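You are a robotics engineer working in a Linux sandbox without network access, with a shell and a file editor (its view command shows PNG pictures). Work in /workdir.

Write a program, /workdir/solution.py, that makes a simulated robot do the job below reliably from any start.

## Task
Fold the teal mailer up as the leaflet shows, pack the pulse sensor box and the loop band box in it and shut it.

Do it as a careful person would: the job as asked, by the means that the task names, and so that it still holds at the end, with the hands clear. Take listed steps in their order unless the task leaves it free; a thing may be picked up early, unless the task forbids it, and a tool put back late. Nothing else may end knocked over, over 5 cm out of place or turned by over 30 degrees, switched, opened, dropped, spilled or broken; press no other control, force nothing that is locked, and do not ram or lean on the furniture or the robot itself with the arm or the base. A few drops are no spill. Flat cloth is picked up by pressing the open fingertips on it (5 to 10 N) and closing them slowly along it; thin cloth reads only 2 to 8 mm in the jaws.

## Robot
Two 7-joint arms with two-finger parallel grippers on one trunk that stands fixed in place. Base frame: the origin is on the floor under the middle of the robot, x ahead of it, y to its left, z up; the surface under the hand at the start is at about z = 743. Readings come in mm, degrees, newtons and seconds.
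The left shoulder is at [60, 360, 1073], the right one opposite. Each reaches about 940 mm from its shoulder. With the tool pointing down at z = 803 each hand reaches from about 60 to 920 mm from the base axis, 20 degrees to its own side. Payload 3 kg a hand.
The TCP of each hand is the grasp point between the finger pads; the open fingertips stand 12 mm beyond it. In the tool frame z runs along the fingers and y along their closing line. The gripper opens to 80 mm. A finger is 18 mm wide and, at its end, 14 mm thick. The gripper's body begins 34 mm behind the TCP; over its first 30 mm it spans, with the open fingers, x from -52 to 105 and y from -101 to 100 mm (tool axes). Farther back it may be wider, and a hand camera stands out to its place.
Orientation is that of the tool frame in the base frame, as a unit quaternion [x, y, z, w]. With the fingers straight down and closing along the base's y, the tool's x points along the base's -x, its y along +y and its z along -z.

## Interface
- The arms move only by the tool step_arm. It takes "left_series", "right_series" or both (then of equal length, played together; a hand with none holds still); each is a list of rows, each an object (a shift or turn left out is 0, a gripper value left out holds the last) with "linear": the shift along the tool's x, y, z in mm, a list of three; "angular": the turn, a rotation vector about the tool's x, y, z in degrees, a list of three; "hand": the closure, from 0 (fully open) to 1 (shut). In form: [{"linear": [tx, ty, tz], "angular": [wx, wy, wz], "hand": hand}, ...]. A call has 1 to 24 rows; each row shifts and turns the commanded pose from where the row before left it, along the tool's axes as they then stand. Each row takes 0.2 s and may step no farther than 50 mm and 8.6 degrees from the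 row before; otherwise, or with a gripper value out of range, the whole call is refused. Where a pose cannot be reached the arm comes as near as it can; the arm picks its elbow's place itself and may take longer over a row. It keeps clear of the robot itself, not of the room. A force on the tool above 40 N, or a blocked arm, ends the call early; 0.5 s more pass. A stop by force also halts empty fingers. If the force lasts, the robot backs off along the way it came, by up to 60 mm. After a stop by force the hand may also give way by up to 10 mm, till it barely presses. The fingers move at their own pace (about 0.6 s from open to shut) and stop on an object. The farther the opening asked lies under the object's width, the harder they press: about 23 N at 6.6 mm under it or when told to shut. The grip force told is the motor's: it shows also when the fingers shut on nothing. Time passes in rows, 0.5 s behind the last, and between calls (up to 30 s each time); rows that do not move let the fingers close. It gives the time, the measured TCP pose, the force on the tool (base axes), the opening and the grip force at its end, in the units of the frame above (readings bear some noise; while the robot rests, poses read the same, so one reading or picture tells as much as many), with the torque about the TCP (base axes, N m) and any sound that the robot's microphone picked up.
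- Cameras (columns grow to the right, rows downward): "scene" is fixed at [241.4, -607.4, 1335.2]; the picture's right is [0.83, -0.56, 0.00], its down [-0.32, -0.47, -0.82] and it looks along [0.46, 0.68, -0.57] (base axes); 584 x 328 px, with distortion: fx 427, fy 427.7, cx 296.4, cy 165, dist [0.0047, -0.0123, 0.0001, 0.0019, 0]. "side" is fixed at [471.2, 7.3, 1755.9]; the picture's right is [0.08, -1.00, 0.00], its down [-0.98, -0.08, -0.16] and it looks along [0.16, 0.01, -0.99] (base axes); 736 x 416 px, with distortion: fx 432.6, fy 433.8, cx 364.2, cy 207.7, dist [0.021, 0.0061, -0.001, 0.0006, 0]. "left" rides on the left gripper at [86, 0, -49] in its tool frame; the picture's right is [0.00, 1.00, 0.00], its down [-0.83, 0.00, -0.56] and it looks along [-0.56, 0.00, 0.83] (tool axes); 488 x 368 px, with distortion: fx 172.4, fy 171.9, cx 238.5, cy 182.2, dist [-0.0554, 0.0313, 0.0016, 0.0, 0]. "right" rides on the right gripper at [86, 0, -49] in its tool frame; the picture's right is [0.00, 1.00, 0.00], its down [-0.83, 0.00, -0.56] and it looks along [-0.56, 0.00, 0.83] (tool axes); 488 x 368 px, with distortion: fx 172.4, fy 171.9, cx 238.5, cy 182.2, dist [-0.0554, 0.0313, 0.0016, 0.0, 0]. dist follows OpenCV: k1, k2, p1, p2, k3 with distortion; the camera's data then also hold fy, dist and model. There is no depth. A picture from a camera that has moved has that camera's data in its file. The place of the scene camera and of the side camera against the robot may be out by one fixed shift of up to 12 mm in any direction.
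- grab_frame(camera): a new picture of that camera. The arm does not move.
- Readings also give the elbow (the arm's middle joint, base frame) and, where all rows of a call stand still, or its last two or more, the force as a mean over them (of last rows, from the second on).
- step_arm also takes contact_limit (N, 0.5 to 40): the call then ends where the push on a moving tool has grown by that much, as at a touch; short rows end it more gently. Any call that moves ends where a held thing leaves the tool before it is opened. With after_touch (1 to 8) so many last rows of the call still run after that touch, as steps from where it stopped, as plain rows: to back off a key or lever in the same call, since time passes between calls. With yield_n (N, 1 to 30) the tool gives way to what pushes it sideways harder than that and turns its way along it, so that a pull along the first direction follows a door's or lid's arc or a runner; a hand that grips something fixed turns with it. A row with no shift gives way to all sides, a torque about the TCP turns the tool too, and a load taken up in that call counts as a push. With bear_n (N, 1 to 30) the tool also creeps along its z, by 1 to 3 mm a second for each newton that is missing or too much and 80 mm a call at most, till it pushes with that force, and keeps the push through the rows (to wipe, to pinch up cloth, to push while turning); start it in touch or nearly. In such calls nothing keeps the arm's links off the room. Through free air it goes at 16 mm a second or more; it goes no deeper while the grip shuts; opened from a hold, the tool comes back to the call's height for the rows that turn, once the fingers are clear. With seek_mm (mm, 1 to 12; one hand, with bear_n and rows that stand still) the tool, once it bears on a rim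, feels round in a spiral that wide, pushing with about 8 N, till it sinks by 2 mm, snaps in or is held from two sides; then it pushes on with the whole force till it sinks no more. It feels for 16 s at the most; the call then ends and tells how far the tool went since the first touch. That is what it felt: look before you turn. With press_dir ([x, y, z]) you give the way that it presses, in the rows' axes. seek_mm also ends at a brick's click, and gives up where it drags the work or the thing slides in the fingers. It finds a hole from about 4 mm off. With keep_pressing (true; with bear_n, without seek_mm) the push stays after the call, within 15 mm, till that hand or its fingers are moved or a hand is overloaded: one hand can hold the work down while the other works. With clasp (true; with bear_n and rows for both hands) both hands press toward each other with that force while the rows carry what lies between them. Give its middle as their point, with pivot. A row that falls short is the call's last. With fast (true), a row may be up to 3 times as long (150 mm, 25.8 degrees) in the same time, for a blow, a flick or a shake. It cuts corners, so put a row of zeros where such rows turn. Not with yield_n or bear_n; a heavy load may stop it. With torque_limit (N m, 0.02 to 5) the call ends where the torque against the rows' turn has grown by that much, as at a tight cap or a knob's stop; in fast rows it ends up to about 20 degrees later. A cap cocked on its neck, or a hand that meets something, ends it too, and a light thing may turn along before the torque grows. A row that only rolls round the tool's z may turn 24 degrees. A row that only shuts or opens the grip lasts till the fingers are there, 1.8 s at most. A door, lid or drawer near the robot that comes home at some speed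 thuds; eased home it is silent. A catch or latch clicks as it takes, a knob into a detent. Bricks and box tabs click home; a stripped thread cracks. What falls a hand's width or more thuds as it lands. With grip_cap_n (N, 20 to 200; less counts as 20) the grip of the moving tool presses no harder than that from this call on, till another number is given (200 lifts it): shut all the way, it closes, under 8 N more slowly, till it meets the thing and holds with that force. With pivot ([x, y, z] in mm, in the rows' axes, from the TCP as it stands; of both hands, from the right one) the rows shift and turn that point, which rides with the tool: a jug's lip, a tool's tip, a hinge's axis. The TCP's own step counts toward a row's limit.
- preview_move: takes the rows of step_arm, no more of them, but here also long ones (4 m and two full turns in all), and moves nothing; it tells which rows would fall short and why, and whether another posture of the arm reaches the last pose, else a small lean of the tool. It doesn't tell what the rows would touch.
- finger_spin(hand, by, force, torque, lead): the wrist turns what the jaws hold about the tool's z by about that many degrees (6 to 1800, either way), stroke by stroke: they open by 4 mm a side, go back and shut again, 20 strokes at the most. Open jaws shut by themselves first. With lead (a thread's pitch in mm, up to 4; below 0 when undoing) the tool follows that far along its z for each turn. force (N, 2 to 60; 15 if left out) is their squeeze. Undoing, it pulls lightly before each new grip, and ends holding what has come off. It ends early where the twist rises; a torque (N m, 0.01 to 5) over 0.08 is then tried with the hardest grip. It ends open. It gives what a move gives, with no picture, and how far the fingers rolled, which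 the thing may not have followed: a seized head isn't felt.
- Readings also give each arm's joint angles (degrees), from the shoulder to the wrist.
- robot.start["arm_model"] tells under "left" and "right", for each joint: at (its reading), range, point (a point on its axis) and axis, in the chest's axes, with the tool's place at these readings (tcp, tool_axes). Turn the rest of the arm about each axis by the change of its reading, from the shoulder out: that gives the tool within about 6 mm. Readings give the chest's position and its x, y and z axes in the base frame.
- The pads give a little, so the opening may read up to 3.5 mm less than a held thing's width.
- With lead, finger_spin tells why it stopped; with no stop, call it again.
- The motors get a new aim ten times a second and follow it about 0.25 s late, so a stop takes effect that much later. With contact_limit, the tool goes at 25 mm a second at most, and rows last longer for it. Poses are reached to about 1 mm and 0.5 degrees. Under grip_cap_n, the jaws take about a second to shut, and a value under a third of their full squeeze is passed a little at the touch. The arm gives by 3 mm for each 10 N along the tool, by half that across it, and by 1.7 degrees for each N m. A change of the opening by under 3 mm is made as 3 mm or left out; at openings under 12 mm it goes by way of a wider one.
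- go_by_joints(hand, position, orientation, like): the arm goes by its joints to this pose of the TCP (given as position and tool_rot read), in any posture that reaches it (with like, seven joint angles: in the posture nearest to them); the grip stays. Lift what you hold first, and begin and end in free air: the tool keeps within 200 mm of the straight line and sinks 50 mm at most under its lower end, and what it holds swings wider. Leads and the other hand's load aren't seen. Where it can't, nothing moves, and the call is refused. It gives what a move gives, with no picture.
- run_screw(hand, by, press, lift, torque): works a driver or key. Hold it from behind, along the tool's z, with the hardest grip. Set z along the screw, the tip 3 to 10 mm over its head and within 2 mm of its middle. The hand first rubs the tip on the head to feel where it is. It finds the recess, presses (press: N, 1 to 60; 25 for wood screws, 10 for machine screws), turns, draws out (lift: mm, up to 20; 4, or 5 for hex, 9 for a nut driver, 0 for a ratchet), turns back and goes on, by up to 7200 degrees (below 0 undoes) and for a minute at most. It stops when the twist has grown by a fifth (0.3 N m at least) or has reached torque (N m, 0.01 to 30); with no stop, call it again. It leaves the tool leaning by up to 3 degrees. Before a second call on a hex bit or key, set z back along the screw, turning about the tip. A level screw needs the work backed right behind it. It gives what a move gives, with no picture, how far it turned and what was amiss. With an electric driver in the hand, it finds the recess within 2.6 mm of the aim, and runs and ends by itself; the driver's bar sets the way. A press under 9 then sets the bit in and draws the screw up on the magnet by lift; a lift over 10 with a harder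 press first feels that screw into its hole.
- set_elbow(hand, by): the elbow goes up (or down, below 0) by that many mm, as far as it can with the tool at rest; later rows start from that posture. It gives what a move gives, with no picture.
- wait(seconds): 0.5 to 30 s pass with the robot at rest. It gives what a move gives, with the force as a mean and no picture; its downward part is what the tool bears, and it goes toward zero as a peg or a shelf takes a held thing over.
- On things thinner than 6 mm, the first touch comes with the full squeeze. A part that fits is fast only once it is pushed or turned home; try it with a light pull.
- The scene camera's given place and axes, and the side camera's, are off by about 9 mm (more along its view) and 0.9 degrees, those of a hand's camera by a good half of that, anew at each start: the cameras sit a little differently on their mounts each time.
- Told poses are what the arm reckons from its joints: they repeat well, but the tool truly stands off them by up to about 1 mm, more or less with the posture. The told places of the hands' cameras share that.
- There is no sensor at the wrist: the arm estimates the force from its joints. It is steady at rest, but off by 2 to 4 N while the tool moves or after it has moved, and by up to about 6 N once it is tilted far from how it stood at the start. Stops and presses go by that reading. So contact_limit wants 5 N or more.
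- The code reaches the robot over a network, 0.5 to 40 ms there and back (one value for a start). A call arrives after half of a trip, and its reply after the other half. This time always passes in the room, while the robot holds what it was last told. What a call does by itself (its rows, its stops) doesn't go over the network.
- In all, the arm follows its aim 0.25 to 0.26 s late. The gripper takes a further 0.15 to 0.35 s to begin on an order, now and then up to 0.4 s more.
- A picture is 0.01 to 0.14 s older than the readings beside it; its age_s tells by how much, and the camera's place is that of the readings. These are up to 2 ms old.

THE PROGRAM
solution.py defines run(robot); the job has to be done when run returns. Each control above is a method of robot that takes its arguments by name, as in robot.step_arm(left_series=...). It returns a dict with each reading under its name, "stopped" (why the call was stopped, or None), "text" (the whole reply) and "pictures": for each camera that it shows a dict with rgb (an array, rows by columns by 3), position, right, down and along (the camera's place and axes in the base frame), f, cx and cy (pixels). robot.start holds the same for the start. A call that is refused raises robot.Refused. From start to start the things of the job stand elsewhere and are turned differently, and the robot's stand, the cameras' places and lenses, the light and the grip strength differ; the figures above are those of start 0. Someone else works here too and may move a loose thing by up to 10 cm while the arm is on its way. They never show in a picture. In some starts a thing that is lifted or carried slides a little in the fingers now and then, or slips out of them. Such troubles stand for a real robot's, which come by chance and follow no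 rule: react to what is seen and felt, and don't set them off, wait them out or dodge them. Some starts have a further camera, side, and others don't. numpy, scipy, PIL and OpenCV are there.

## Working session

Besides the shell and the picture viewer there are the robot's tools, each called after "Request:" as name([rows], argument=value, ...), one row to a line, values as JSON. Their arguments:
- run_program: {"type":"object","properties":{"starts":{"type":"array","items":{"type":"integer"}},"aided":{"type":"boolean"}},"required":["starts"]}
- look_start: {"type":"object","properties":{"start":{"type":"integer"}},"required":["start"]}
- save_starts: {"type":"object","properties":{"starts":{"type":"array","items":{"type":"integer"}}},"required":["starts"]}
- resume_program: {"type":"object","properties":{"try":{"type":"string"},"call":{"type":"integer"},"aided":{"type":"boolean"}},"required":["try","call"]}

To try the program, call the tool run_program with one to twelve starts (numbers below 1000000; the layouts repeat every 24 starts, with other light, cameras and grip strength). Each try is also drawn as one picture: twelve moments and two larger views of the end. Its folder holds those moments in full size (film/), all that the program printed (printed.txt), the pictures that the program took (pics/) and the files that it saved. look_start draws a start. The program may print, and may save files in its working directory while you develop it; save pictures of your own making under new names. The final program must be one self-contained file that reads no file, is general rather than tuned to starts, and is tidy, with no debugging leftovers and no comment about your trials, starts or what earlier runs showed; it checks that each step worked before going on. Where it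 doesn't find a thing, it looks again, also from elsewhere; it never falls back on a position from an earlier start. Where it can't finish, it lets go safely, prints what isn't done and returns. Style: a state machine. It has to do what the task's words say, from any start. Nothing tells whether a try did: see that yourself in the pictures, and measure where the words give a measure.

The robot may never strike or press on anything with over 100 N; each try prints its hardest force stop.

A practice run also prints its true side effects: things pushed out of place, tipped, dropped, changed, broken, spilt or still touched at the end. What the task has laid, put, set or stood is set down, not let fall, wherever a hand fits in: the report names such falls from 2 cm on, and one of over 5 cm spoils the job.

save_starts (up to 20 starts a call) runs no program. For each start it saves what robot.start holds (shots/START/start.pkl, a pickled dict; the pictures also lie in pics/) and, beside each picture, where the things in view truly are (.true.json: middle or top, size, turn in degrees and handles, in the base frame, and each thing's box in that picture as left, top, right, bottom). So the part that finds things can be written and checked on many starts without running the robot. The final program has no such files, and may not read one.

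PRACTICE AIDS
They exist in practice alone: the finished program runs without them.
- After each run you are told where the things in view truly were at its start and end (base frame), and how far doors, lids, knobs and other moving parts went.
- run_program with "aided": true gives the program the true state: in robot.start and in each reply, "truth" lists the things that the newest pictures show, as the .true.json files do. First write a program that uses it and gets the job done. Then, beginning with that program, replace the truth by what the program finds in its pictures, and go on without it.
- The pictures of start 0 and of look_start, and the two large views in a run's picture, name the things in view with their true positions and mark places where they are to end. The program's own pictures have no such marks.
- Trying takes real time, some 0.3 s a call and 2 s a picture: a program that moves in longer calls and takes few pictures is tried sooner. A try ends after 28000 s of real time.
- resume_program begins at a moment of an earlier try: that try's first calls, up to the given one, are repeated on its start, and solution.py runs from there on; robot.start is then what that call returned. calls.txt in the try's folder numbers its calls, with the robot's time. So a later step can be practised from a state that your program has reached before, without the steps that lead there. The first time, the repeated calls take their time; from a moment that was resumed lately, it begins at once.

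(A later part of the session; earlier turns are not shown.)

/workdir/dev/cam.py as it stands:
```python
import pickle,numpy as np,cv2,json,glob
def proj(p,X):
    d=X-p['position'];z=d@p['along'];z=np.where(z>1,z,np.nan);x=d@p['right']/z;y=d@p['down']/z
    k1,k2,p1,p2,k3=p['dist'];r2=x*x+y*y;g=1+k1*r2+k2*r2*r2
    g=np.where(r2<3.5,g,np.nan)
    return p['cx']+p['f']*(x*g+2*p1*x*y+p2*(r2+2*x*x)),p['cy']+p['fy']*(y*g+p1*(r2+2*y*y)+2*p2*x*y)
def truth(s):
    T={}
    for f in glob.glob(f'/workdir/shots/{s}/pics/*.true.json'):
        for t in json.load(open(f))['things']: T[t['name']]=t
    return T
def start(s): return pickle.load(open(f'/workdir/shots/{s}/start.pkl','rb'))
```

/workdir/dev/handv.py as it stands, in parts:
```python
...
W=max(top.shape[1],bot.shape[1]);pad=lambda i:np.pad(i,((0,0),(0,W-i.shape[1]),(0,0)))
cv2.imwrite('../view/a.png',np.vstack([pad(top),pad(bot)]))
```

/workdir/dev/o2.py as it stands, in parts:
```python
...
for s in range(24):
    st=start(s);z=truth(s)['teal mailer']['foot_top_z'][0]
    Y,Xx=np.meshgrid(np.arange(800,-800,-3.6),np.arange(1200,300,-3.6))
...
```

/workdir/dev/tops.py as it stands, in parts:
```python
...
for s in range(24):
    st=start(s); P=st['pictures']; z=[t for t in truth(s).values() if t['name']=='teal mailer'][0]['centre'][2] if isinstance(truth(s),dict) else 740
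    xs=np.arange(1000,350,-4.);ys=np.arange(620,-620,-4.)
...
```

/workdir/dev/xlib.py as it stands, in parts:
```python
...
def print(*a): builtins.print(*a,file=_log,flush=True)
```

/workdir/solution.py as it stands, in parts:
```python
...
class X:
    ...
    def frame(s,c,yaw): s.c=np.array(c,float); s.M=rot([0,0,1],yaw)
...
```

View /workdir/shots/0/pics/000_scene.png

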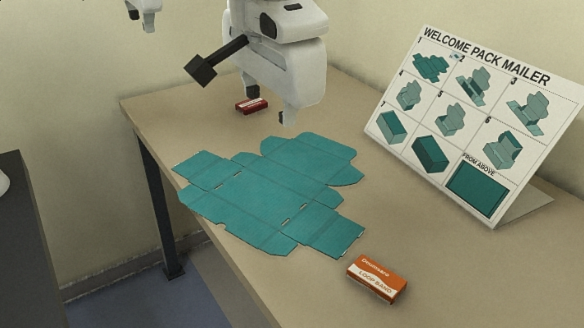

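```bash
cd /workdir; cat dev/tops.py; cat > dev/tops2.py <<'E'
import sys; sys.path.insert(0,'/workdir/dev')
from cam import *
ims=[]
for s in range(24):
    T=truth(s); st=start(s); z=T['teal mailer']['foot_top_z'][0]
    g=lambda n:(*map(int,T[n]['centre'][:2]),int(T[n]['yaw'])) if n in T else None
    print(s,g('teal mailer'),g('pulse sensor box'),g('loop band box'),T['teal mailer']['size'],[c for c in st['pictures'] if c=='side'],st['pictures']['scene']['position'].round(-1).astype(int))
    xs=np.arange(1200,300,-5.);ys=np.arange(900,-900,-5.)
    X=np.stack([*np.meshgrid(xs,ys,indexing='ij'),np.full((len(xs),len(ys)),z)],-1)
    p=st['pictures']['scene']; u,v=proj(p,X)
    im=cv2.remap(p['rgb'][...,::-1].copy(),np.nan_to_num(u,nan=-9).astype('f4'),np.nan_to_num(v,nan=-9).astype('f4'),1)
    for y in (-500,0,500): cv2.circle(im,((900-y)//5,(1200-600)//5),2,(0,0,255),-1)
    cv2.putText(im,str(s),(3,14),0,.5,(0,255,255),1); ims.append(im)
cv2.imwrite('view/a.png',np.vstack([np.hstack(ims[i:i+4]) for i in range(0,24,4)]))
E
python3 dev/tops2.py; grep -h "free\|rest" runs/016*/log.txt | cut -c1-150 | head
```

```text
import sys; sys.path.insert(0,'dev')
from cam import *
import cv2,numpy as np
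ims=[]
for s in range(24):
    st=start(s); P=st['pictures']; z=[t for t in truth(s).values() if t['name']=='teal mailer'][0]['centre'][2] if isinstance(truth(s),dict) else 740
    xs=np.arange(1000,350,-4.);ys=np.arange(620,-620,-4.)
    G=np.stack(np.broadcast_arrays(xs[:,None],ys[None],z-2.),-1)
    p=P.get('side',P['scene'])
    uv=np.stack(proj(p,G),-1).astype('float32')
    im=cv2.remap(np.ascontiguousarray(np.array(p['rgb'])[...,::-1]),uv[...,0],uv[...,1],cv2.INTER_LINEAR)
    for x in (400,500,800,900): im[(1000-x)//4,::4]=(0,0,255)
    cv2.putText(im,f"{s}{'' if 'side' in P else ' sc'}",(2,14),0,.5,(0,255,255),2); ims.append(im)
cv2.imwrite('view/b.png',np.vstack([np.hstack(ims[i:i+4]) for i in range(0,24,4)]))
0 (568, 10, -70) (747, 370, -172) (621, -292, -76) [196.0, 113.0, 3.0] ['side'] [ 240 -610 1340]
1 (687, -41, 126) (689, 348, 80) (747, -370, 163) [196.0, 113.0, 3.0] ['side'] [ 460 -520 1600]
2 (672, 129, -40) (625, 399, -140) (626, -236, 19) [196.0, 113.0, 3.0] ['side'] [ 900  540 1630]
3 (576, 43, -98) (730, 322, -10) (712, -381, -139) [196.0, 113.0, 3.0] ['side'] [ 650  600 1480]
4 (632, 12, -169) (602, 291, 21) (477, -304, 57) [196.0, 113.0, 3.0] ['side'] [ 480  550 1570]
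5 (583, 68, -68) (666, 312, -150) (699, -267, 103) [196.0, 113.0, 3.0] ['side'] [ 380  600 1430]
6 (609, -23, -121) (713, 236, -155) (668, -309, 39) [196.0, 113.0, 3.0] ['side'] [ 850 -640 1390]
7 (657, 140, -40) (625, 448, 25) (651, -141, 116) [196.0, 113.0, 3.0] ['side'] [ 120  630 1370]
8 (593, 76, -63) (659, 379, -84) (650, -317, -118) [196.0, 113.0, 3.0] ['side'] [ 770  550 1570]
9 (577, 28, -53) (680, 380, 101) (616, -254, 117) [196.0, 113.0, 3.0] ['side'] [ 460 -550 1490]
10 (575, -24, -103) (593, 317, -113) (664, -333, 97) [196.0, 113.0, 3.0] ['side'] [ 930  490 1540]
11 (584, 38, -91) (731, 289, -118) (602, -280, 21) [196.0, 113.0, 3.0] ['side'] [1010 -520 1410]
12 (642, -112, -10) (695, 257, 115) (662, -365, -122) [196.0, 113.0, 3.0] ['side'] [1000 -480 1560]
13 (559, -62, -101) (538, 252, 110) (609, -478, -20) [196.0, 113.0, 3.0] ['side'] [1020  300 1580]
14 (578, 133, -133) (663, 414, -5) (759, -359, 57) [196.0, 113.0, 3.0] ['side'] [ 450 -100 1800]
15 (619, 23, -40) (781, 443, 15) (552, -230, 108) [196.0, 113.0, 3.0] ['side'] [ 930 -510 1550]
16 (561, 7, -122) (617, 318, 132) (611, -268, -62) [196.0, 113.0, 3.0] ['side'] [ 990  550 1440]
17 (615, 31, -33) (581, 336, -52) (582, -351, 94) [196.0, 113.0, 3.0] ['side'] [ 870 -620 1510]
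18 (595, 47, -69) (749, 393, -70) (685, -249, -127) [196.0, 113.0, 3.0] ['side'] [ 740 -420 1600]
19 (642, 18, -168) (686, 291, 79) (543, -333, -40) [196.0, 113.0, 3.0] ['side'] [ 430  560 1540]
20 (670, -267, 49) (869, 203, -118) (705, -504, 58) [196.0, 113.0, 3.0] ['side'] [ 330 -170 2020]
21 (649, 62, -28) (794, 453, 66) (638, -261, -108) [196.0, 113.0, 3.0] ['side'] [1070 -370 1560]
22 (619, 19, -61) (666, 286, 117) (585, -398, 117) [196.0, 113.0, 3.0] ['side'] [ 270  590 1400]
23 (631, 111, -48) (722, 504, -132) (712, -241, 19) [196.0, 113.0, 3.0] ['side'] [ 280  680 1500]
free r [ 59.9 -77.5  47.9] F[ 0.7  0.2 -2.3] | [515.0, 39.0, 735.0] -91.0 0 front wall=65
free r [ 59.7 -76.5  48. ] F[ 0.7 -0.9 -0.8] | [516.0, 39.0, 735.0] -91.0 0 front wall=65
free r [ 59.2 -76.3  48.8] F[-1.3  0.8  0. ] | [517.0, 39.0, 735.0] -91.0 0 front wall=65
free r [ 59.  -76.5  49.1] F[ 1.  -1.   0.5] | [516.0, 39.0, 735.0] -91.0 0 front wall=65
free r [ 60.2 -77.1  49. ] F[0.6 0.8 0.3] | [515.0, 39.0, 744.0] -91.0 0 front wall=65
free r [ 59.4 -76.8  49.6] F[ 1.5 -1.   0.6] | [515.0, 40.0, 744.0] -91.0 0 front wall=65
free r [ 59.8 -76.2  49.8] F[0.1 0.1 0.6] | [516.0, 39.0, 744.0] -91.0 0 front wall=65
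free r [ 59.4 -76.5  50.1] F[ 0.8 -1.1  0.8] | [516.0, 39.0, 744.0] -91.0 0 front wall=65
free r [ 59.9 -76.4  46.8] F[ 0.4  0.1 -0.3] | [515.0, 39.0, 749.0] -91.0 0 front wall=65
free r [ 59.6 -76.6  46. ] F[-1.1  1.5 -0.9] | [534.0, 38.0, 755.0] -91.0 2 front wall=66
```

View /workdir/view/a.png

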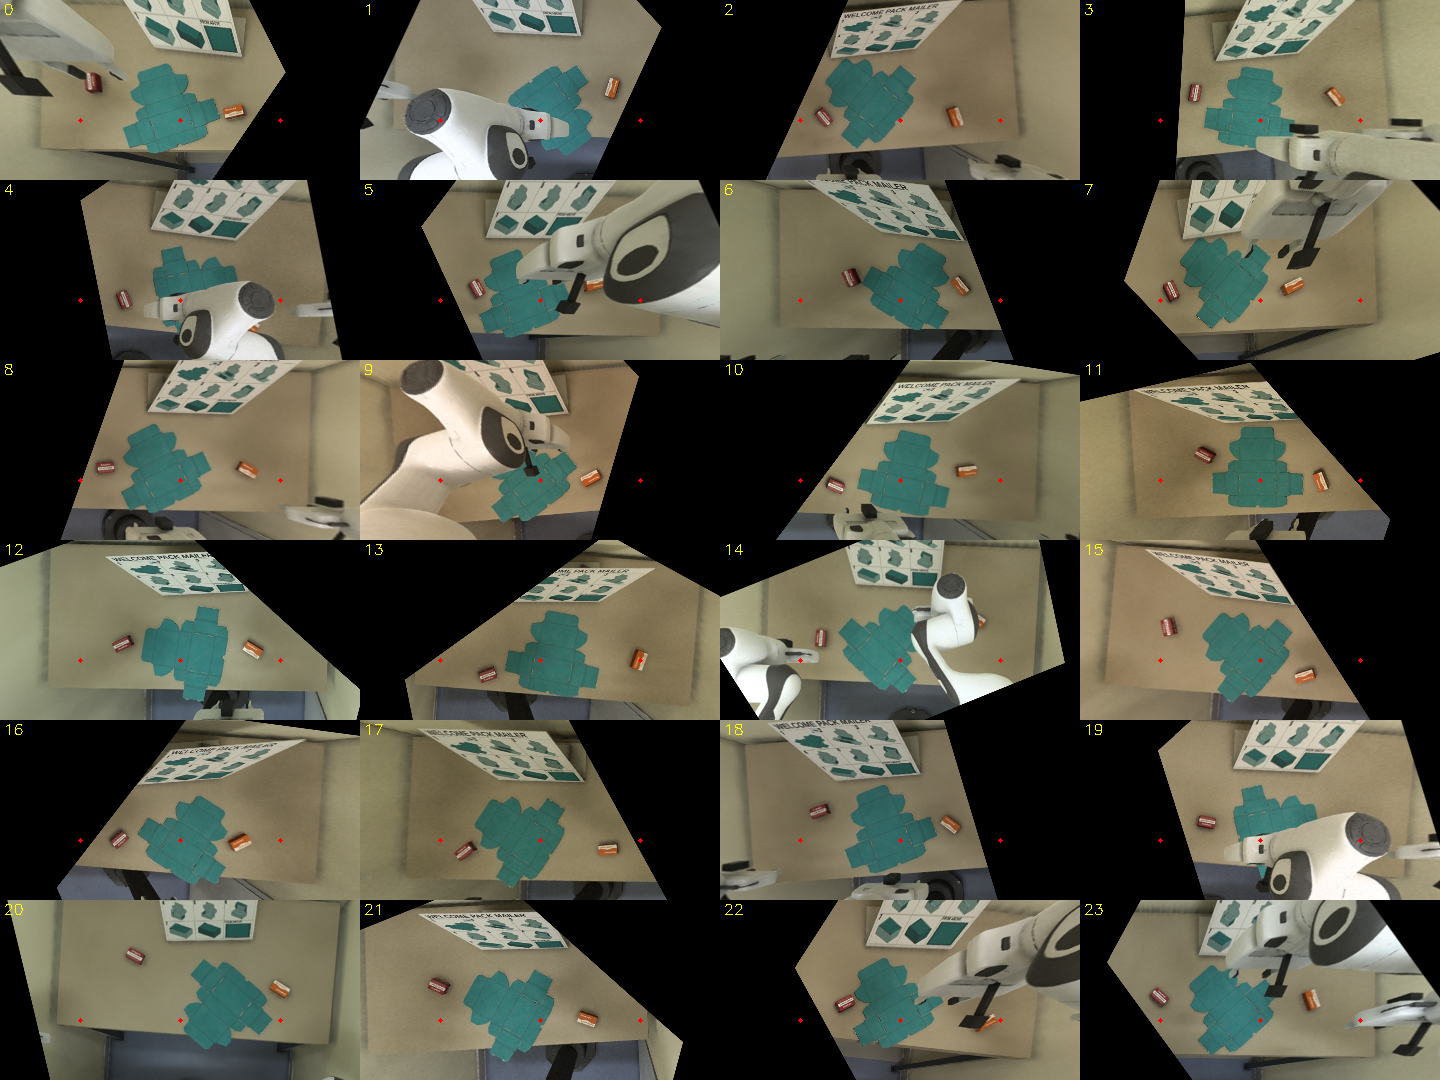

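```bash
cd /workdir; sed -n '/^def run/,$p' runs/016_start35/solution.py; head -12 runs/027_start35/calls.txt | cut -c1-160; python3 -c "
import pickle;s=pickle.load(open('shots/0/start.pkl','rb'));print(s['arm_model']['left'])"
```

```text
def run(robot):
    x=X(robot); Z=x.T['teal mailer']['centre'][2]-2
    def fr():
        m=x.T['teal mailer']; x.frame([*m['centre'][:2],Z],m['yaw'])
    fr()
    RL=RR=tool(-90)
    x.go(left=x.W([-190,70,30],RL),right=x.W([190,70,30],RR),grip={'left':0,'right':0})
    x.go(left=x.W([-190,70,1.2],RL),right=x.W([190,70,1.2],RR),speed=40)
    x.go(left=x.W([-190,-8,1.2],RL),right=x.W([190,-8,1.2],RR),speed=40); x.say('pushed','left','right')
    x.go(left=x.W([-190,-5,60],RL),right=x.W([190,-5,60],RR))
    fr()
    def at(a,r=50,lean=None):
        return x.W([60,-56.4-r*np.cos(np.radians(a)),1.5+r*np.sin(np.radians(a))],tool(0,min(60,90-a),-90),(0,0,0))
    x.go(left=x.W([-280,-40,160],tool(180,20,180)),right=x.W([60,-150,120],tool(0,20,-90)),grip={'left':0,'right':30})
    x.go(right=at(0,90))
    x.go(right=at(0),speed=50)
    for a,g in((10,20),(24,12)):
        x.go(right=at(a),grip={'right':g},speed=20)
    x.go(grip={'right':0});x.wait(1)
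    x.go(right=[at(b) for b in np.linspace(24,125,14)[1:]],speed=100); x.say('125','right')
    x.pic('right')
    for t in (0,3,7,20):
        x.go(right=[at(b) for b in np.linspace(65,125,8)[1:]] if t else at(125),speed=100)
        if t: x.wait(t)
        x.say(f'held {t}','right')
        x.go(right=[at(b) for b in np.linspace(125,65,8)[1:]],speed=100)
        x.go(grip={'right':50}); x.wait(1); x.say('free','right')
        x.go(grip={'right':0}); x.wait(1)
1 3.2 s step_arm
2 4.3 s step_arm
3 6.2 s step_arm
4 9.5 s step_arm
5 10.4 s step_arm
6 12.1 s step_arm
7 12.1 s grab_frame
8 13.2 s step_arm
9 16.9 s step_arm
10 18.6 s step_arm
11 19.5 s step_arm
12 20.4 s step_arm
{'at': [5.98, -24.66, 8.49, 143.71, 4.04, 60.75, 11.72], 'range': [[-164.0, 164.0], [-99.0, 99.0], [-164.0, 164.0], [6.0, 174.0], [-164.0, 164.0], [-33.0, 179.0], [-209.0, 119.0]], 'point': [[60.0, 360.0, 0.0], [60.0, 360.0, 0.0], [-71.1, 373.7, 287.2], [1.3, 353.9, 321.2], [367.6, 272.0, 205.5], [367.6, 272.0, 205.5], [453.8, 254.1, 98.6]], 'axis': [[0.0, 0.0, -1.0], [0.1041, 0.9946, 0.0], [0.415, -0.0434, -0.9088], [0.2364, 0.9697, 0.0616], [-0.8545, 0.1773, 0.4883], [0.2032, 0.9791, 0.0], [-0.0004, 0.0, 1.0]], 'slides': [False, False, False, False, False, False, False], 'tcp': [453.9, 254.1, -1.4], 'tool_axes': [[-1.0, 0.0, -0.0004], [0.0, 1.0, 0.0], [0.0004, 0.0, -1.0]]}
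```

```bash
cd /workdir
cat > dev/core.py <<'E'
"""Fold the teal mailer, pack the two small boxes in it and shut it.

Lengths are in mm and angles in degrees. Most poses are given in the mailer's
frame: the origin lies on the table under the middle of its floor, u points to
its right, v toward its lid and w up.
"""
from collections import namedtuple

import cv2
import numpy as np
from scipy.optimize import least_squares
from scipy.spatial.transform import Rotation

HANDS = ('left', 'right')
HAND = {-1: 'left', 1: 'right'}
SIDE = {'left': -1, 'right': 1}
TIP = 12.5          # fingertip beyond the TCP
FINGER = 13.5       # thickness of a fingertip
HALF_FINGER = 8.5   # half of its width
WIDE = 80.0

Pose = namedtuple('Pose', 'p R opening', defaults=[None])


class Trouble(Exception):
    """A step did not go as it should."""


def cos(degrees):
    return np.cos(np.radians(degrees))


def sin(degrees):
    return np.sin(np.radians(degrees))


def wrap(degrees, period=360):
    return (degrees + period / 2) % period - period / 2


def heading(vector):
    return np.degrees(np.arctan2(vector[1], vector[0]))


def rot(axis, degrees):
    return cv2.Rodrigues(np.array(axis, float) * np.radians(degrees))[0]


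def tool(camera, lean=0, toward=0):
    """Fingers down with the camera at a heading, then leant toward a heading."""
    down = rot([0, 0, 1], camera) @ np.diag([1., -1, -1])
    return rot([-sin(toward), cos(toward), 0], lean) @ down


class Frame:
    """A level frame on the table, in which poses of the hands are given."""

    def __init__(self, x, y, z, yaw=0):
        self.origin = np.array([x, y, z], float)
        self.yaw = yaw
        self.R = rot([0, 0, 1], yaw)

    def world(self, points):
        return self.origin + np.asarray(points, float) @ self.R.T

    def local(self, points):
        return (np.asarray(points, float) - self.origin) @ self.R

    def pose(self, place, R, spot=(0, 0, TIP), opening=None):
        """The pose that brings a spot of the tool to a place of this frame."""
        return Pose(self.world(np.array(place, float) - R @ spot), self.R @ R, opening)


class Arms:
    """Moves the hands along waypoints."""

    def __init__(self, robot):
        self.robot = robot
        self.reply = robot.start
        self.aim = {hand: self.pose(hand) for hand in HANDS}

    def pose(self, hand):
        R = Rotation.from_quat(self.reply[hand + '_tool_rot']).as_matrix()
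        return Pose(np.array(self.reply[hand + '_position'], float), R)

    def spot(self, hand, spot=(0, 0, TIP)):
        p, R, _ = self.pose(hand)
        return p + R @ spot

    def opening(self, hand):
        return self.reply[hand + '_gripper_width']

    def lag(self, hand):
        """How far the hand is held back from where it aims."""
        return self.pose(hand).p - self.aim[hand].p

    def shifted(self, hand, shift=(0, 0, 0), opening=None):
        return Pose(self.aim[hand].p + shift, self.aim[hand].R, opening)

    def rows(self, paths, speed, turn):
        rows = {hand: [] for hand in paths}
        now = dict(self.aim)
        for k in range(max(map(len, paths.values()))):
            goals = {hand: path[min(k, len(path) - 1)] for hand, path in paths.items()}
            steps = {hand: (goal.p - now[hand].p,
                            Rotation.from_matrix(now[hand].R.T @ goal.R).as_rotvec(degrees=True))
                     for hand, goal in goals.items()}
            seconds = max(max(np.linalg.norm(shift) / speed, np.linalg.norm(twist) / turn)
                          for shift, twist in steps.values())
            count = max(1, int(np.ceil(seconds / 0.2 - 1e-6)))
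            for hand, (shift, twist) in steps.items():
                for i in range(count):
                    R = now[hand].R @ rot(twist, i / count)
                    row = {'linear': (shift @ R / count).tolist(), 'angular': (twist / count).tolist()}
                    if goals[hand].opening is not None:
                        row['hand'] = float(np.clip(1 - goals[hand].opening / WIDE, 0, 1))
                    rows[hand].append(row)
            now.update(goals)
        return rows

    def go(self, paths, speed=240, turn=42):
        """Play a pose or a list of poses for each hand named."""
        paths = {hand: [path] if isinstance(path, Pose) else path for hand, path in paths.items()}
        rows = self.rows(paths, speed, turn)
        for first in range(0, len(next(iter(rows.values()))), 24):
            self.reply = self.robot.step_arm(
                **{hand + '_series': series[first:first + 24] for hand, series in rows.items()})
            fault = self.reply['stopped'] or ('out of reach' in self.reply['text'] and 'out of reach')
            if fault:
                self.aim = {hand: self.pose(hand) for hand in HANDS}
                raise Trouble(f'a move ended early: {fault}')
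        self.aim.update({hand: path[-1] for hand, path in paths.items()})

    def grip(self, hand, opening):
        self.go({hand: self.shifted(hand, opening=opening)})

    def wait(self, seconds):
        self.reply = self.robot.wait(seconds=seconds)


E
cat > dev/mk <<'E'
#!/usr/bin/env python3
"""mk [exp.py] [RUN STATE] [stop=STATE] [truth=0]: build solution.py with the dev harness"""
import sys,pickle,base64
a=sys.argv[1:]; opt=dict(x.split('=') for x in a if '=' in x); a=[x for x in a if '=' not in x]
exp=[x for x in a if x.endswith('.py')]; a=[x for x in a if x not in exp]
R=lambda f:open('/workdir/dev/'+f).read()
src=R('core.py')+R('model.py')+R('eyes.py')+R('job.py')
if a!=['final']:
    mem=None
    if a:
        raw=open(f'/workdir/runs/{a[0]}/mem_{a[1]}.pkl','rb').read(); mem=base64.b64encode(raw); print('resume',a[0],'call',pickle.loads(raw)['calls'])
    src+=f'\nMEM={mem!r}\nOPT={opt!r}\n'+R('dbg.py')+''.join(map(R,exp))
compile(src,'s','exec'); open('/workdir/solution.py','w').write(src)
E
chmod +x dev/mk
```

```text
(no output)
```

```bash
cd /workdir; cat > dev/model.py <<'E'
CARD = 3.0
WALL_V = 56.4       # creases of the front and back walls
LID_V = 117.8
TUCK_V = 227.4
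END_V = 282.0
EAR_U = 95.0
WING_U = 87.0
SIDE_U = 98.2       # creases of a side flap: outer wall, wall top, inner wall
TOP_U = 159.3
INNER_U = 166.2
END_U = 225.0

Panel = namedtuple('Panel', 'parent crease outward outline')


def cut_blank():
    """The flat blank; each panel follows the one that it hangs on."""
    def box(u0, u1, v0, v1):
        return [(u0, v0), (u1, v0), (u1, v1), (u0, v1)]

    def add(name, parent, crease, outward, outline, side=1):
        mirror = np.array([side, 1.])
        panels[name] = Panel(parent, np.append(crease * mirror, CARD / 2),
                             np.append(outward * mirror, 0), outline * mirror)

    panels = {}
    corner = [(81, TUCK_V)] + [(61 + 20 * cos(a), END_V - 20 + 20 * sin(a)) for a in (0, 30, 60, 90)]
    ear = np.array([(EAR_U, 59.5), (146, 59.5), (146, 100), (121, 115.5), (EAR_U, 115.5)])
    wing = [(WING_U, 121), (121, 145), (137.5, 168), (137.5, 202), (WING_U, 219)]
    add('floor', None, (0, 0), (0, 0), box(-SIDE_U, SIDE_U, -WALL_V, WALL_V))
    add('front wall', 'floor', (0, -WALL_V), (0, -1), box(-EAR_U, EAR_U, -117.3, -WALL_V))
    add('back wall', 'floor', (0, WALL_V), (0, 1), box(-EAR_U, EAR_U, WALL_V, LID_V))
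    add('lid', 'back wall', (0, LID_V), (0, 1), box(-WING_U, WING_U, LID_V, TUCK_V))
    add('tuck flap', 'lid', (0, TUCK_V), (0, 1), corner + [(-u, v) for u, v in corner[::-1]])
    for side, name in HAND.items():
        add(name + ' front ear', 'front wall', (EAR_U, 0), (1, 0), ear * (1, -1), side)
        add(name + ' back ear', 'back wall', (EAR_U, 0), (1, 0), ear, side)
        add(name + ' lid wing', 'lid', (WING_U, 0), (1, 0), wing, side)
        add(name + ' outer wall', 'floor', (SIDE_U, 0), (1, 0), box(SIDE_U, TOP_U, -WALL_V, WALL_V), side)
        add(name + ' wall top', name + ' outer wall', (TOP_U, 0), (1, 0), box(TOP_U, INNER_U, -52, 52), side)
        add(name + ' inner wall', name + ' wall top', (INNER_U, 0), (1, 0), box(INNER_U, END_U, -50, 50), side)
    return panels


PANELS = cut_blank()


E
cat > dev/eyes.py <<'E'
class View:
    """A picture with its camera."""

    def __init__(self, picture):
        self.rgb = np.ascontiguousarray(picture['rgb'], np.uint8)
        self.position = np.array(picture['position'], float)
        self.axes = np.array([picture[key] for key in ('right', 'down', 'along')], float)
        self.lens = np.array([[picture['f'], 0, picture['cx']],
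                              [0, picture.get('fy', picture['f']), picture['cy']], [0, 0, 1]])
        self.dist = np.array(picture.get('dist', np.zeros(5)), float)

    def pixels(self, points):
        d = (points - self.position) @ self.axes.T
        depth = np.maximum(d[..., 2], 1e-3)
        x, y = d[..., 0] / depth, d[..., 1] / depth
        k1, k2, p1, p2, k3 = self.dist
        r2 = x * x + y * y
        gain = 1 + r2 * (k1 + r2 * (k2 + r2 * k3))
        bent = np.stack([x * gain + 2 * p1 * x * y + p2 * (r2 + 2 * x * x),
                         y * gain + 2 * p2 * x * y + p1 * (r2 + 2 * y * y)], -1)
        return np.where((r2 < 3.5)[..., None], bent * np.diag(self.lens)[:2] + self.lens[:2, 2], -99)

    def sample(self, image, grid):
        return cv2.remap(image, self.pixels(grid).astype(np.float32), None, cv2.INTER_LINEAR)


def table_edge(views, z):
    xs, ys = np.arange(300, 900, 2.), np.arange(-500, 501, 5.)
    grid = np.stack(np.broadcast_arrays(xs[:, None], ys, z), -1)
    votes = 0
    for view in views:
        top = cv2.GaussianBlur(view.sample(view.rgb, grid).astype(np.float32), (0, 0), 1)
        r, g, b = np.moveaxis(np.log(top + 4), -1, 0)
        warm = (r - b > 0.15) & (r > 4)
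        ref = [np.median(c[150:][warm[150:]]) for c in (r - g, g - b, g)]
        table = (abs(r - g - ref[0]) < .08) & (abs(g - b - ref[1]) < .1) & (abs(g - ref[2]) < .35)
        off = ~table & (g - r < .25) & (top.sum(-1) > 0)
        votes = votes + (np.roll(table, -2, 0) & np.roll(table, -6, 0) & np.roll(off, 2, 0) & np.roll(off, 6, 0))
    votes = cv2.GaussianBlur(votes.astype(np.float32), (0, 0), 1)
    return max((votes[np.round((x + k * ys - 300) / 2).astype(int), np.arange(len(ys))].sum(), x, k)
               for x in range(380, 640) for k in np.arange(-.15, .15, .005))[1:]


E
cat > dev/job.py <<'E'
BOXES = {'pulse sensor box': (80, 50, 18), 'loop band box': (90, 48, 17)}
MIDDLE = np.array([0, 45, 0.])  # the flat blank lies within BLANK_RADIUS of this point
BLANK_RADIUS = 245
DRAG_SPOTS = [((-193, 0), (193, 0)), ((0, -87), (0, 255)), ((-120, -85), (110, 182)), ((120, -85), (-110, 182))]
HEEL = (-HALF_FINGER, 0, TIP)   # the lowest corner of a fingertip when the camera leans upward


def pad(finger, opening):
    """The lower edge of a finger's pad; finger is its side along the tool's y."""
    return 0, finger * opening / 2, TIP


def nail(finger, opening):
    """The lower edge of a finger's back."""
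    return 0, finger * (opening / 2 + FINGER), TIP


def between(first, last, count):
    return np.linspace(first, last, count + 1)[1:]


class Job:
    def __init__(self, robot):
        self.robot = robot
        self.arms = Arms(robot)
        self.go = self.arms.go
        self.room = Frame(0, 0, 740)
        self.frame = None
        self.angles = {}
        self.edge = None

    def view(self, camera):
        return View(self.robot.grab_frame(camera=camera)['pictures'][camera])

    def edge_x(self, y):
        return self.edge[0] + self.edge[1] * y

    def rise(self, height, hands=HANDS):
        self.go({hand: self.arms.shifted(hand, [0, 0, max(0, height - self.room.local(self.arms.aim[hand].p)[2])])
                 for hand in hands})

    def survey(self):
        views = []
        for x, y, w, camera in ((700, 190, 260, 180), (600, 280, 280, 255)):
            self.go({hand: self.room.pose([x, -side * y, w], tool(-side * camera, 28, 180 - side * camera), opening=WIDE)
                     for hand, side in SIDE.items()})
            views += [self.view(hand) for hand in HANDS]
        self.view('scene')
        self.look()
        self.edge = table_edge(views, self.room.origin[2])
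        return 'clear_space'

    def work_frame(self):
        y = -70
        return Frame(self.edge_x(y) + 85, y, self.room.origin[2], -90 - np.degrees(np.arctan(self.edge[1])))

    def clear_space(self):
        for name, size in BOXES.items():
            box = self.find_box(name)
            start, end = self.frame.world(MIDDLE), self.work_frame().world(MIDDLE)
            if min(np.linalg.norm(p - box.origin) for p in np.linspace(start, end, 9)) > BLANK_RADIUS + 130:
                continue
            side = 1 if box.origin[1] < start[1] else -1
            hand = HAND[side]
            y = min(max(-side * start[1], -side * end[1]) + BLANK_RADIUS + 150, 580) * -side
            self.pick_box(hand, name, box)
            spot = Frame(self.edge_x(y) + 110, y, self.room.origin[2])
            self.go({hand: [spot.pose([0, 0, w], tool(180)) for w in (60, 16)]})
            self.go({hand: spot.pose([0, 0, 6], tool(180))}, speed=25)
            self.arms.grip(hand, WIDE)
            self.rise(80, [hand])
        return 'arrange'

    def pick_box(self, hand, name, box):
        R = tool(180 + wrap(box.yaw, 180) - box.yaw)
        self.go({hand: [box.pose([0, 0, w], R, opening=WIDE) for w in (90, 25)]})
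        self.go({hand: box.pose([0, 0, 6], R)}, speed=50)
        self.arms.grip(hand, BOXES[name][1] - 4)
        self.arms.wait(0.5)
        self.rise(75, [hand])

    def plan_drag(self):
        """Spots to press on and the frames to drag the blank through."""
        now, goal = self.frame, self.work_frame()
        wanted = wrap(goal.yaw - now.yaw)
        stage = goal.world(MIDDLE) + [35, 0, 0]
        plans = []
        for pair in DRAG_SPOTS:
            spots = sorted((np.append(spot, 0.) for spot in pair), key=lambda spot: -now.world(spot)[1])
            slant = heading(now.R @ (spots[0] - spots[1])) - 90
            turn = np.clip(slant + wanted, -42, 42) - slant
            route = [Frame(*(stage - rot([0, 0, 1], yaw) @ MIDDLE), yaw)
                     for yaw in now.yaw + np.linspace(0, turn, 2 + int(abs(turn) / 10))]
            if abs(wanted) < 15:
                route = []
            if pair is DRAG_SPOTS[0] and abs(turn - wanted) < 1:
                route.append(goal)
            inside = min(p[0] - self.edge_x(p[1]) for p in now.world(spots))
            if route:
                plans.append((abs(turn - wanted) + 3 * max(0, abs(slant) - 48) + 5 * max(0, 22 - inside)
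                              + 3 * max(0, now.world(spots)[:, 0].max() - 735) - 10 * (route[-1] is goal), spots, route))
        return min(plans, key=lambda plan: plan[0])[1:]

    def arrange(self):
        goal = self.work_frame()
        miss = goal.local(self.frame.origin)
        if abs(miss[0]) < 30 and abs(miss[1]) < 7 and abs(wrap(self.frame.yaw - goal.yaw)) < 3:
            return 'raise_front'
        spots, route = self.plan_drag()

        def poses(frames, w):
            return {hand: [self.room.pose([*frame.world(spot)[:2], w], tool(SIDE[hand] * 108, 40, -SIDE[hand] * 72), HEEL, 10)
                           for frame in frames] for hand, spot in zip(HANDS, spots)}
        self.go(poses([self.frame], 50))
        self.go(poses([self.frame], 9), speed=100)
        self.go(poses([self.frame], -2), speed=8)
        self.say('pressed')
        self.go(poses(route, -2), speed=70)
        self.say('dragged')
        self.rise(80)
        self.look()
        self.say(f'aim {route[-1].origin.round()} {route[-1].yaw:.0f}')
        return 'arrange'

    def holder(self, side, w=-4, u=150, v=0):
        return self.frame.pose([side * u, v, w], tool(90 + 90 * side, 38, 90 - 90 * side), HEEL, 60)

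    def hold_flap(self, side, **where):
        hand = HAND[side]
        self.go({hand: [self.holder(side, w, **where) for w in (50, 9)]})
        self.go({hand: self.holder(side, **where)}, speed=8)

    def raise_front(self):
        def fork(angle, opening, r=50):
            return self.frame.pose([40, -WALL_V - r * cos(angle), 1.5 + r * sin(angle)],
                                   tool(0, min(60, 90 - angle), -90), (0, 0, 0), opening)
        self.hold_flap(-1)
        self.go({'right': [self.frame.pose([60, -150, 90], tool(0, 20, -90), opening=30), fork(0, 30, 90)]})
        self.go({'right': fork(0, 30)}, speed=60)
        self.go({'right': [fork(10, 20), fork(24, 12), fork(30, 9)]}, speed=30)
        self.say('forked')
        self.go({'right': [fork(a, 9) for a in between(30, 100, 7)]}, speed=100)
        self.say('turned')
        self.go({'right': [fork(a, 24) for a in between(100, 70, 3)] + [fork(70, 24, 100)]}, speed=100)
        self.look()
        return 'crease_front'


def run(robot):
    job, state = Job(robot), 'survey'
    while state:
        state = getattr(job, state)()
E
cat > dev/dbg.py <<'E'
import pickle, base64, builtins, traceback, re
np.set_printoptions(suppress=True,linewidth=200)
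_log=open('log.txt','w')
def print(*a): builtins.print(*a,file=_log,flush=True)
class Spy:
    def __init__(s,r): s.r=r; s.start=r.start; s.Refused=r.Refused; s.calls=0; s.T={}; s.seen={}; s.pics=[]; s.note(r.start)
    def note(s,r):
        for t in r.get('truth') or []: n=t['name'].replace('teal mailer ',''); s.T[n]=t; s.seen[n]=r.get('clock')
        s.clock=r.get('clock')
    def __getattr__(s,n):
        def f(**k):
            r=getattr(s.r,n)(**k)
            s.calls+=1
            if n!='preview_move': s.note(r)
            if n=='grab_frame': s.pics.append((s.calls,k['camera'],{a:b for a,b in r.items() if a!='truth'},dict(s.T)))
            if n in('step_arm','wait'):
                ex=[l for l in r['text'].split('\n') if not l.startswith(('left_','right_','clock','chest')) and 'joints allow' not in l and l.strip()]
                if ex: print('  !',s.calls,' | '.join(ex)[:200])
            return r
        return f
AB={'front wall':'F','back wall':'B','lid':'L','tuck flap':'T'}
for a in HANDS:
    for b,c in (('front ear','f'),('back ear','b'),('outer wall','o'),('wall top','t'),('inner wall','i'),('lid wing','w')): AB[a+' '+b]=a[0]+c
def say(self,tag):
    T=self.robot.T; A=self.arms; out=[f'{self.robot.calls} {tag}']
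    for h in HANDS:
        g=A.lag(h)@(self.frame or self.room).R
        if abs(g).max()>.7: out.append(h[0]+'lag '+','.join(f'{x:.1f}' for x in g))
        if A.reply[h+'_grip_force']>1.5: out.append(f"{h[0]}grip {A.opening(h)}/{A.reply[h+'_grip_force']:.0f}N")
    if 'teal mailer' in T:
        m=T['teal mailer']; d=(self.frame or self.room).local(m['centre']); dy=wrap(m['yaw']-(self.frame or self.room).yaw)
        if abs(d[:2]).max()>1.2 or abs(dy)>.9 or m['tilt']: out.append(f"| moved {d[0]:.0f},{d[1]:.0f},{d[2]-2:.0f} y{dy:.0f} t{m['tilt']}")
        out.append('| '+' '.join(f"{AB[n]}{T[n]['now']:.0f}"+('' if self.robot.seen[n]==self.robot.clock else '?') for n in AB if n in T and abs(T[n]['now'])>.9))
    print(*out)
Job.say=say
def true_look(self,*a,**k):
    m=self.robot.T['teal mailer']
    if self.frame is None: self.room=Frame(0,0,m['foot_top_z'][0])
    self.frame=Frame(*m['centre'][:2],self.room.origin[2],m['yaw'])
    self.angles={n:self.robot.T[n]['now'] if n in self.robot.T else 0 for n in AB}
def true_box(self,n): t=self.robot.T[n]; return Frame(*t['centre'][:2],self.room.origin[2],t['yaw'])
if OPT.get('truth','1')=='1': Job.look=true_look; Job.find_box=true_box
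def run(robot):
    spy=Spy(robot); job=Job(spy); state='survey'; count={}
    skip=('robot','arms','go')
    if MEM:
        m=pickle.loads(base64.b64decode(MEM)); state=OPT.get('state',m['state']); spy.calls=m['calls']
        for k,v in m['job'].items(): setattr(job,k,Frame(*v[1]) if isinstance(v,tuple) and len(v)==2 and str(v[0])=='F' else v)
        job.arms.aim={h:Pose(*p) for h,p in m['aim'].items()}
        spy.T={**m['T'],**spy.T}; spy.seen={**{n:None for n in m['T']},**spy.seen}
    try:
        while state:
            count[state]=count.get(state,0)+1
            pickle.dump(dict(state=state,calls=spy.calls,T=spy.T,aim={h:tuple(p) for h,p in job.arms.aim.items()},job={k:('F',(*v.origin,v.yaw)) if isinstance(v,Frame) else v for k,v in vars(job).items() if k not in skip}),open(f'mem_{state}{count[state] if count[state]>1 else ""}.pkl','wb'))
            job.say(f"== {state} t={job.arms.reply['clock']:.0f}"+(f' at {job.frame.origin[:2].round()} {job.frame.yaw:.0f}' if job.frame else ''))
            if state==OPT.get('stop') or count[state]>6 or not hasattr(job,state): break
            state=getattr(job,state)()
    except Exception as e:
        print(repr(e) if isinstance(e,Trouble) else traceback.format_exc()[-700:]); job.say('ABORT'); print(*[np.round(job.arms.reply[h+'_joint angles']) for h in HANDS])
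    pickle.dump(spy.pics,open('pics.pkl','wb'))
E
cat > dev/log <<'E'
#!/bin/bash
n=$(ls /workdir/runs | tail -1 | cut -c1-3)
for d in /workdir/runs/${n}_*; do echo "# $(basename $d)"; grep -E "${1:-.}" $d/log.txt | tail -${2:-200}; done
E
cat > dev/x1.py <<'E'
def crease_front(self):
    def at(a,r): return self.frame.pose([20,-WALL_V-r*cos(a)-1.5*sin(a),1.5+r*sin(a)-1.5*cos(a)],tool(0),nail(-1,0),0)
    free=self.frame.pose([20,-95,50],tool(0),nail(-1,0),0)
    self.go({'right':[self.frame.pose([20,-115,w],tool(0),nail(-1,0),0) for w in (90,30)]})
    self.go({'right':[at(a,50) for a in (50,70,90)]},speed=100)
    for top,t in ((150,0),(150,20),(165,0),(165,20),(172,30)):
        self.go({'right':[at(a,50) for a in between(90,135,3)]},speed=100)
        self.go({'right':[at(a,50) for a in between(135,top,3)]},speed=25)
        if t: self.arms.wait(t)
        self.say(f"top {top} {t}s {self.arms.reply['right_force']}")
        self.go({'right':[at(a,50) for a in between(top,80,4)]+[free]},speed=100); self.say('free')
    self.arms.wait(20); self.say('later')
    self.rise(100,['right']); self.look()
    return 'pry_test'
Job.crease_front=crease_front
E
dev/mk x1.py
```

```text
(no output)
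```

Request:
run_program(starts=[0,4], aided=true)

```text
start 0: the program ran to its end; ended at 39 s after 29 calls; force stops 1, the hardest at 40 N; side effects: member box right inner is still touched; picture: runs/028_start0/film.png
truly, at the start (base frame, mm): teal mailer middle [568.0, 10.0, 745.0], turned -70.0 degrees; pulse sensor box middle [747.0, 370.0, 752.0], turned -172.0 degrees; teal mailer inside top [572.0, 12.0, 746.0], turned -70.0 degrees; loop band box middle [621.0, -292.0, 752.0], turned -76.0 degrees; teal mailer right front ear middle [527.0, -131.0, 745.0], turned to -0.0 degrees (shut 90.0, open 0.0); teal mailer right outer wall middle [611.0, -111.0, 745.0], turned to -0.0 degrees (shut 90.0, open 0.0); teal mailer right wall top middle [622.0, -143.0, 745.0], turned to 0.0 degrees (shut 90.0, open 0.0); teal mailer left inner wall middle [502.0, 195.0, 745.0], turned to 0.0 degrees (shut 90.0, open 0.0); teal mailer right inner wall middle [633.0, -174.0, 745.0], turned to 0.0 degrees (shut 90.0, open 0.0); teal mailer front wall middle [486.0, -18.0, 745.0], turned to 0.0 degrees (shut 90.0, open 0.0); teal mailer left wall top middle [514.0, 164.0, 745.0], turned to 0.0 degrees (shut 90.0, open 0.0); teal mailer left outer wall middle [525.0, 132.0, 745.0], turned to -0.0 degrees (shut 90.0, open 0.0); teal mailer left front ear middle [447.0, 95.0, 745.0], turned to -0.0 degrees (shut 90.0, open 0.0); teal mailer right back ear middle [689.0, -74.0, 745.0], turned to 0.0 degrees (shut 90.0, open 0.0); teal mailer left back ear middle [609.0, 152.0, 745.0], turned to 0.0 degrees (shut 90.0, open 0.0); teal mailer back wall middle [650.0, 40.0, 745.0], turned to -0.0 degrees (shut 90.0, open 0.0)
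truly, at the end (base frame, mm): teal mailer middle [566.0, -43.0, 745.0], turned -70.0 degrees; pulse sensor box middle [554.0, 421.0, 752.0], turned 180.0 degrees; teal mailer inside top [570.0, -41.0, 747.0], turned -70.0 degrees; loop band box middle [539.0, -467.0, 752.0], turned 0.0 degrees; teal mailer right inner wall middle [633.0, -227.0, 745.0], turned to 0.0 degrees (shut 90.0, open 0.0); teal mailer left inner wall middle [500.0, 142.0, 745.0], turned to 0.1 degrees (shut 90.0, open 0.0); teal mailer left wall top middle [511.0, 110.0, 745.0], turned to -0.1 degrees (shut 90.0, open 0.0); teal mailer right wall top middle [621.0, -196.0, 745.0], turned to -0.0 degrees (shut 90.0, open 0.0); teal mailer left outer wall middle [523.0, 79.0, 745.0], turned to 0.0 degrees (shut 90.0, open 0.0); teal mailer right outer wall middle [610.0, -164.0, 745.0], turned to 0.0 degrees (shut 90.0, open 0.0); teal mailer left front ear middle [445.0, 41.0, 745.0], turned to 0.0 degrees (shut 90.0, open 0.0); teal mailer left back ear middle [606.0, 99.0, 745.0], turned to 0.0 degrees (shut 90.0, open 0.0); teal mailer right front ear middle [526.0, -185.0, 745.0], turned to 0.0 degrees (shut 90.0, open 0.0); teal mailer right back ear middle [687.0, -127.0, 745.0], turned to 0.0 degrees (shut 90.0, open 0.0); teal mailer left lid wing middle [692.0, 119.0, 745.0], turned to 0.0 degrees (shut 90.0, open 0.0); teal mailer right lid wing middle [766.0, -87.0, 745.0], turned to 0.0 degrees (shut 90.0, open 0.0)
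truly, parts that move: teal mailer right front ear turns from 90 (shut) to 0 (open) degrees: -0 at the start, -0 to -0 on the way, 0 at the end; teal mailer right outer wall turns from 90 (shut) to 0 (open) degrees: -0 at the start, -0 to -0 on the way, 0 at the end; teal mailer right wall top turns from 90 (shut) to 0 (open) degrees: 0 at the start, -0.1 to 0 on the way, -0 at the end; teal mailer left inner wall turns from 90 (shut) to 0 (open) degrees: 0 at the start, 0 to 0.1 on the way, 0.1 at the end; teal mailer right inner wall turns from 90 (shut) to 0 (open) degrees: 0 at the start, 0 to 0 on the way, 0 at the end; teal mailer front wall turns from 90 (shut) to 0 (open) degrees: 0 at the start, 0 to 0 on the way, 0 at the end; teal mailer left wall top turns from 90 (shut) to 0 (open) degrees: 0 at the start, -0.1 to 0 on the way, -0.1 at the end; teal mailer left outer wall turns from 90 (shut) to 0 (open) degrees: -0 at the start, -0 to -0 on the way, 0 at the end

start 4: the program ran to its end; ended at 67 s after 46 calls; force stops 0; side effects: member box front is still touched; member box left side is still touched; picture: runs/028_start4/film.png
truly, at the start (base frame, mm): teal mailer middle [632.0, 12.0, 740.0], turned -169.0 degrees; pulse sensor box middle [602.0, 291.0, 748.0], turned 21.0 degrees; teal mailer inside top [633.0, 8.0, 742.0], turned -169.0 degrees; loop band box middle [477.0, -304.0, 747.0], turned 57.0 degrees; teal mailer right front ear middle [498.0, 73.0, 740.0], turned to -0.0 degrees (shut 90.0, open 0.0); teal mailer front wall middle [615.0, 97.0, 740.0], turned to 0.0 degrees (shut 90.0, open 0.0); teal mailer right lid wing middle [559.0, -179.0, 740.0], turned to 0.0 degrees (shut 90.0, open 0.0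); teal mailer right back ear middle [531.0, -95.0, 740.0], turned to 0.0 degrees (shut 90.0, open 0.0); teal mailer lid middle [666.0, -157.0, 740.0], turned to -0.0 degrees (shut 90.0, open 0.0); teal mailer tuck flap middle [682.0, -238.0, 740.0], turned to -0.0 degrees (shut 90.0, open 0.0); teal mailer right outer wall middle [506.0, -13.0, 740.0], turned to -0.0 degrees (shut 90.0, open 0.0); teal mailer left front ear middle [733.0, 119.0, 740.0], turned to -0.0 degrees (shut 90.0, open 0.0); teal mailer right wall top middle [473.0, -20.0, 740.0], turned to -0.0 degrees (shut 90.0, open 0.0); teal mailer back wall middle [649.0, -74.0, 740.0], turned to -0.0 degrees (shut 90.0, open 0.0); teal mailer right inner wall middle [440.0, -26.0, 740.0], turned to -0.0 degrees (shut 90.0, open 0.0); teal mailer left outer wall middle [759.0, 37.0, 740.0], turned to -0.0 degrees (shut 90.0, open 0.0)
truly, at the end (base frame, mm): teal mailer middle [524.0, -69.0, 747.0], turned -98.0 degrees; pulse sensor box middle [602.0, 362.0, 748.0], turned 0.0 degrees; teal mailer inside top [528.0, -69.0, 749.0], turned -98.0 degrees; loop band box middle [459.0, -370.0, 747.0], turned 58.0 degrees; teal mailer left wall top middle [546.0, 93.0, 741.0], turned to 1.9 degrees (shut 90.0, open 0.0); teal mailer left outer wall middle [541.0, 59.0, 742.0], turned to 0.6 degrees (shut 90.0, open 0.0); teal mailer front wall middle [440.0, -57.0, 756.0], turned to 15.5 degrees (shut 90.0, open 0.0); teal mailer left inner wall middle [550.0, 126.0, 741.0], turned to 0.4 degrees (shut 90.0, open 0.0); teal mailer right front ear middle [425.0, -176.0, 761.0], turned to 0.0 degrees (shut 90.0, open 0.0); teal mailer left front ear middle [457.0, 62.0, 751.0], turned to 1.2 degrees (shut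 90.0, open 0.0); teal mailer left back ear middle [625.0, 39.0, 742.0], turned to 1.3 degrees (shut 90.0, open 0.0); teal mailer right outer wall middle [507.0, -196.0, 753.0], turned to -0.0 degrees (shut 90.0, open 0.0); teal mailer right wall top middle [503.0, -230.0, 755.0], turned to -0.1 degrees (shut 90.0, open 0.0); teal mailer back wall middle [611.0, -80.0, 747.0], turned to -0.1 degrees (shut 90.0, open 0.0); teal mailer left lid wing middle [710.0, 17.0, 742.0], turned to 1.4 degrees (shut 90.0, open 0.0); teal mailer right inner wall middle [498.0, -263.0, 756.0], turned to 0.1 degrees (shut 90.0, open 0.0)
truly, parts that move: teal mailer right front ear turns from 90 (shut) to 0 (open) degrees: -0 at the start, -0 to -0 on the way, 0 at the end; teal mailer front wall turns from 90 (shut) to 0 (open) degrees: 0 at the start, 0 to 15.5 on the way, 15.5 at the end; teal mailer right lid wing turns from 90 (shut) to 0 (open) degrees: 0 at the start, 0 to 0 on the way, 0 at the end; teal mailer right back ear turns from 90 (shut) to 0 (open) degrees: 0 at the start, 0 to 0 on the way, 0 at the end; teal mailer lid turns from 90 (shut) to 0 (open) degrees: -0 at the start, -0 to -0 on the way, -0 at the end; teal mailer tuck flap turns from 90 (shut) to 0 (open) degrees: -0 at the start, -0 to -0 on the way, 0 at the end; teal mailer right outer wall turns from 90 (shut) to 0 (open) degrees: -0 at the start, -0 to -0 on the way, -0 at the end; teal mailer left front ear turns from 90 (shut) to 0 (open) degrees: -0 at the start, -0 to 1.2 on the way, 1.2 at the end
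```

```bash
cd /workdir; dev/log
```

```text
# 028_start0
0 == survey t=0 | moved 568,10,3 y-70 t0 | 
7 == clear_space t=6 at [568.  10.] -70 llag 0.8,0.1,0.2 rlag -0.2,-0.1,-0.7 | 
25 == arrange t=31 at [568.  10.] -70 | 
28 pressed llag 0.2,-0.1,5.3 rlag 0.5,-0.9,5.1 | 
  ! 29 stops so far: 1, the hardest at 40 N | stopped in row 6 (left hand): the force on the tool passed its limit at 40 N (the readings are from after the stop); the commanded pose is now the measured one
Trouble('a move ended early: stopped in row 6 (left hand): the force on the tool passed its limit at 40 N (the readings are from after the stop); the commanded pose is now the measured one')
29 ABORT | moved 49,-20,0 y0 t0 | 
[ -2.  33.  20. 130.  58.  36.  35.] [ -8.  43.  12. 107.  41.  51.  42.]
# 028_start4
0 == survey t=0 | moved 632,12,-2 y-169 t0 | 
7 == clear_space t=4 at [632.  12.] -169 | 
25 == arrange t=29 at [632.  12.] -169 rlag 0.8,-0.3,-0.8 | 
28 pressed llag 0.0,-0.2,5.0 rlag 0.6,0.2,4.7 | 
29 dragged llag -2.9,-1.2,4.6 rlag 0.3,2.7,4.8 | moved 71,46,-1 y54 t0 | 
30 aim [553. -70. 739.] -98 llag -0.4,-0.8,-0.3 rlag 0.1,-1.0,-1.5 | 
30 == arrange t=40 at [570. -47.] -115 llag -0.4,-0.8,-0.3 rlag 0.1,-1.0,-1.5 | 
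33 pressed llag -0.6,-0.2,4.7 rlag -0.2,-1.2,4.6 | 
34 dragged llag -2.6,2.3,4.7 rlag -0.7,2.8,4.7 | moved 35,-29,-1 y14 t0 | 
35 aim [518. -70. 739.] -98 llag 1.0,-0.6,-0.5 rlag -1.0,-1.1,-1.3 | 
35 == arrange t=48 at [528. -67.] -101 llag 1.0,-0.6,-0.5 rlag -1.0,-1.1,-1.3 | 
38 pressed llag 0.7,0.2,4.8 rlag -0.8,-0.8,5.0 | 
39 dragged llag -1.9,2.9,4.7 rlag -3.0,-1.0,4.6 | moved 2,-6,-1 y3 t0 | 
40 aim [518. -70. 739.] -98 llag 1.0,-0.4,-1.3 rlag -0.8,-1.6,-1.0 | 
40 == arrange t=54 at [521. -68.] -98 llag 1.0,-0.4,-1.3 rlag -0.8,-1.6,-1.0 | 
40 == raise_front t=54 at [521. -68.] -98 llag 1.0,-0.4,-1.3 rlag -0.8,-1.6,-1.0 | 
  ! 46 stopped in row 6 (right hand): the held thing left the tool; the commanded pose is now the measured one
Trouble('a move ended early: stopped in row 6 (right hand): the held thing left the tool; the commanded pose is now the measured one')
46 ABORT rgrip 7.7/17N | moved 1,3,6 y0 t3 | F16 lf1 lb1 lt2 lw1
[ -1.  39.  26. 122.  59.  25.  46.] [  48.   28.    4.  145. -117.   59.   81.]
```

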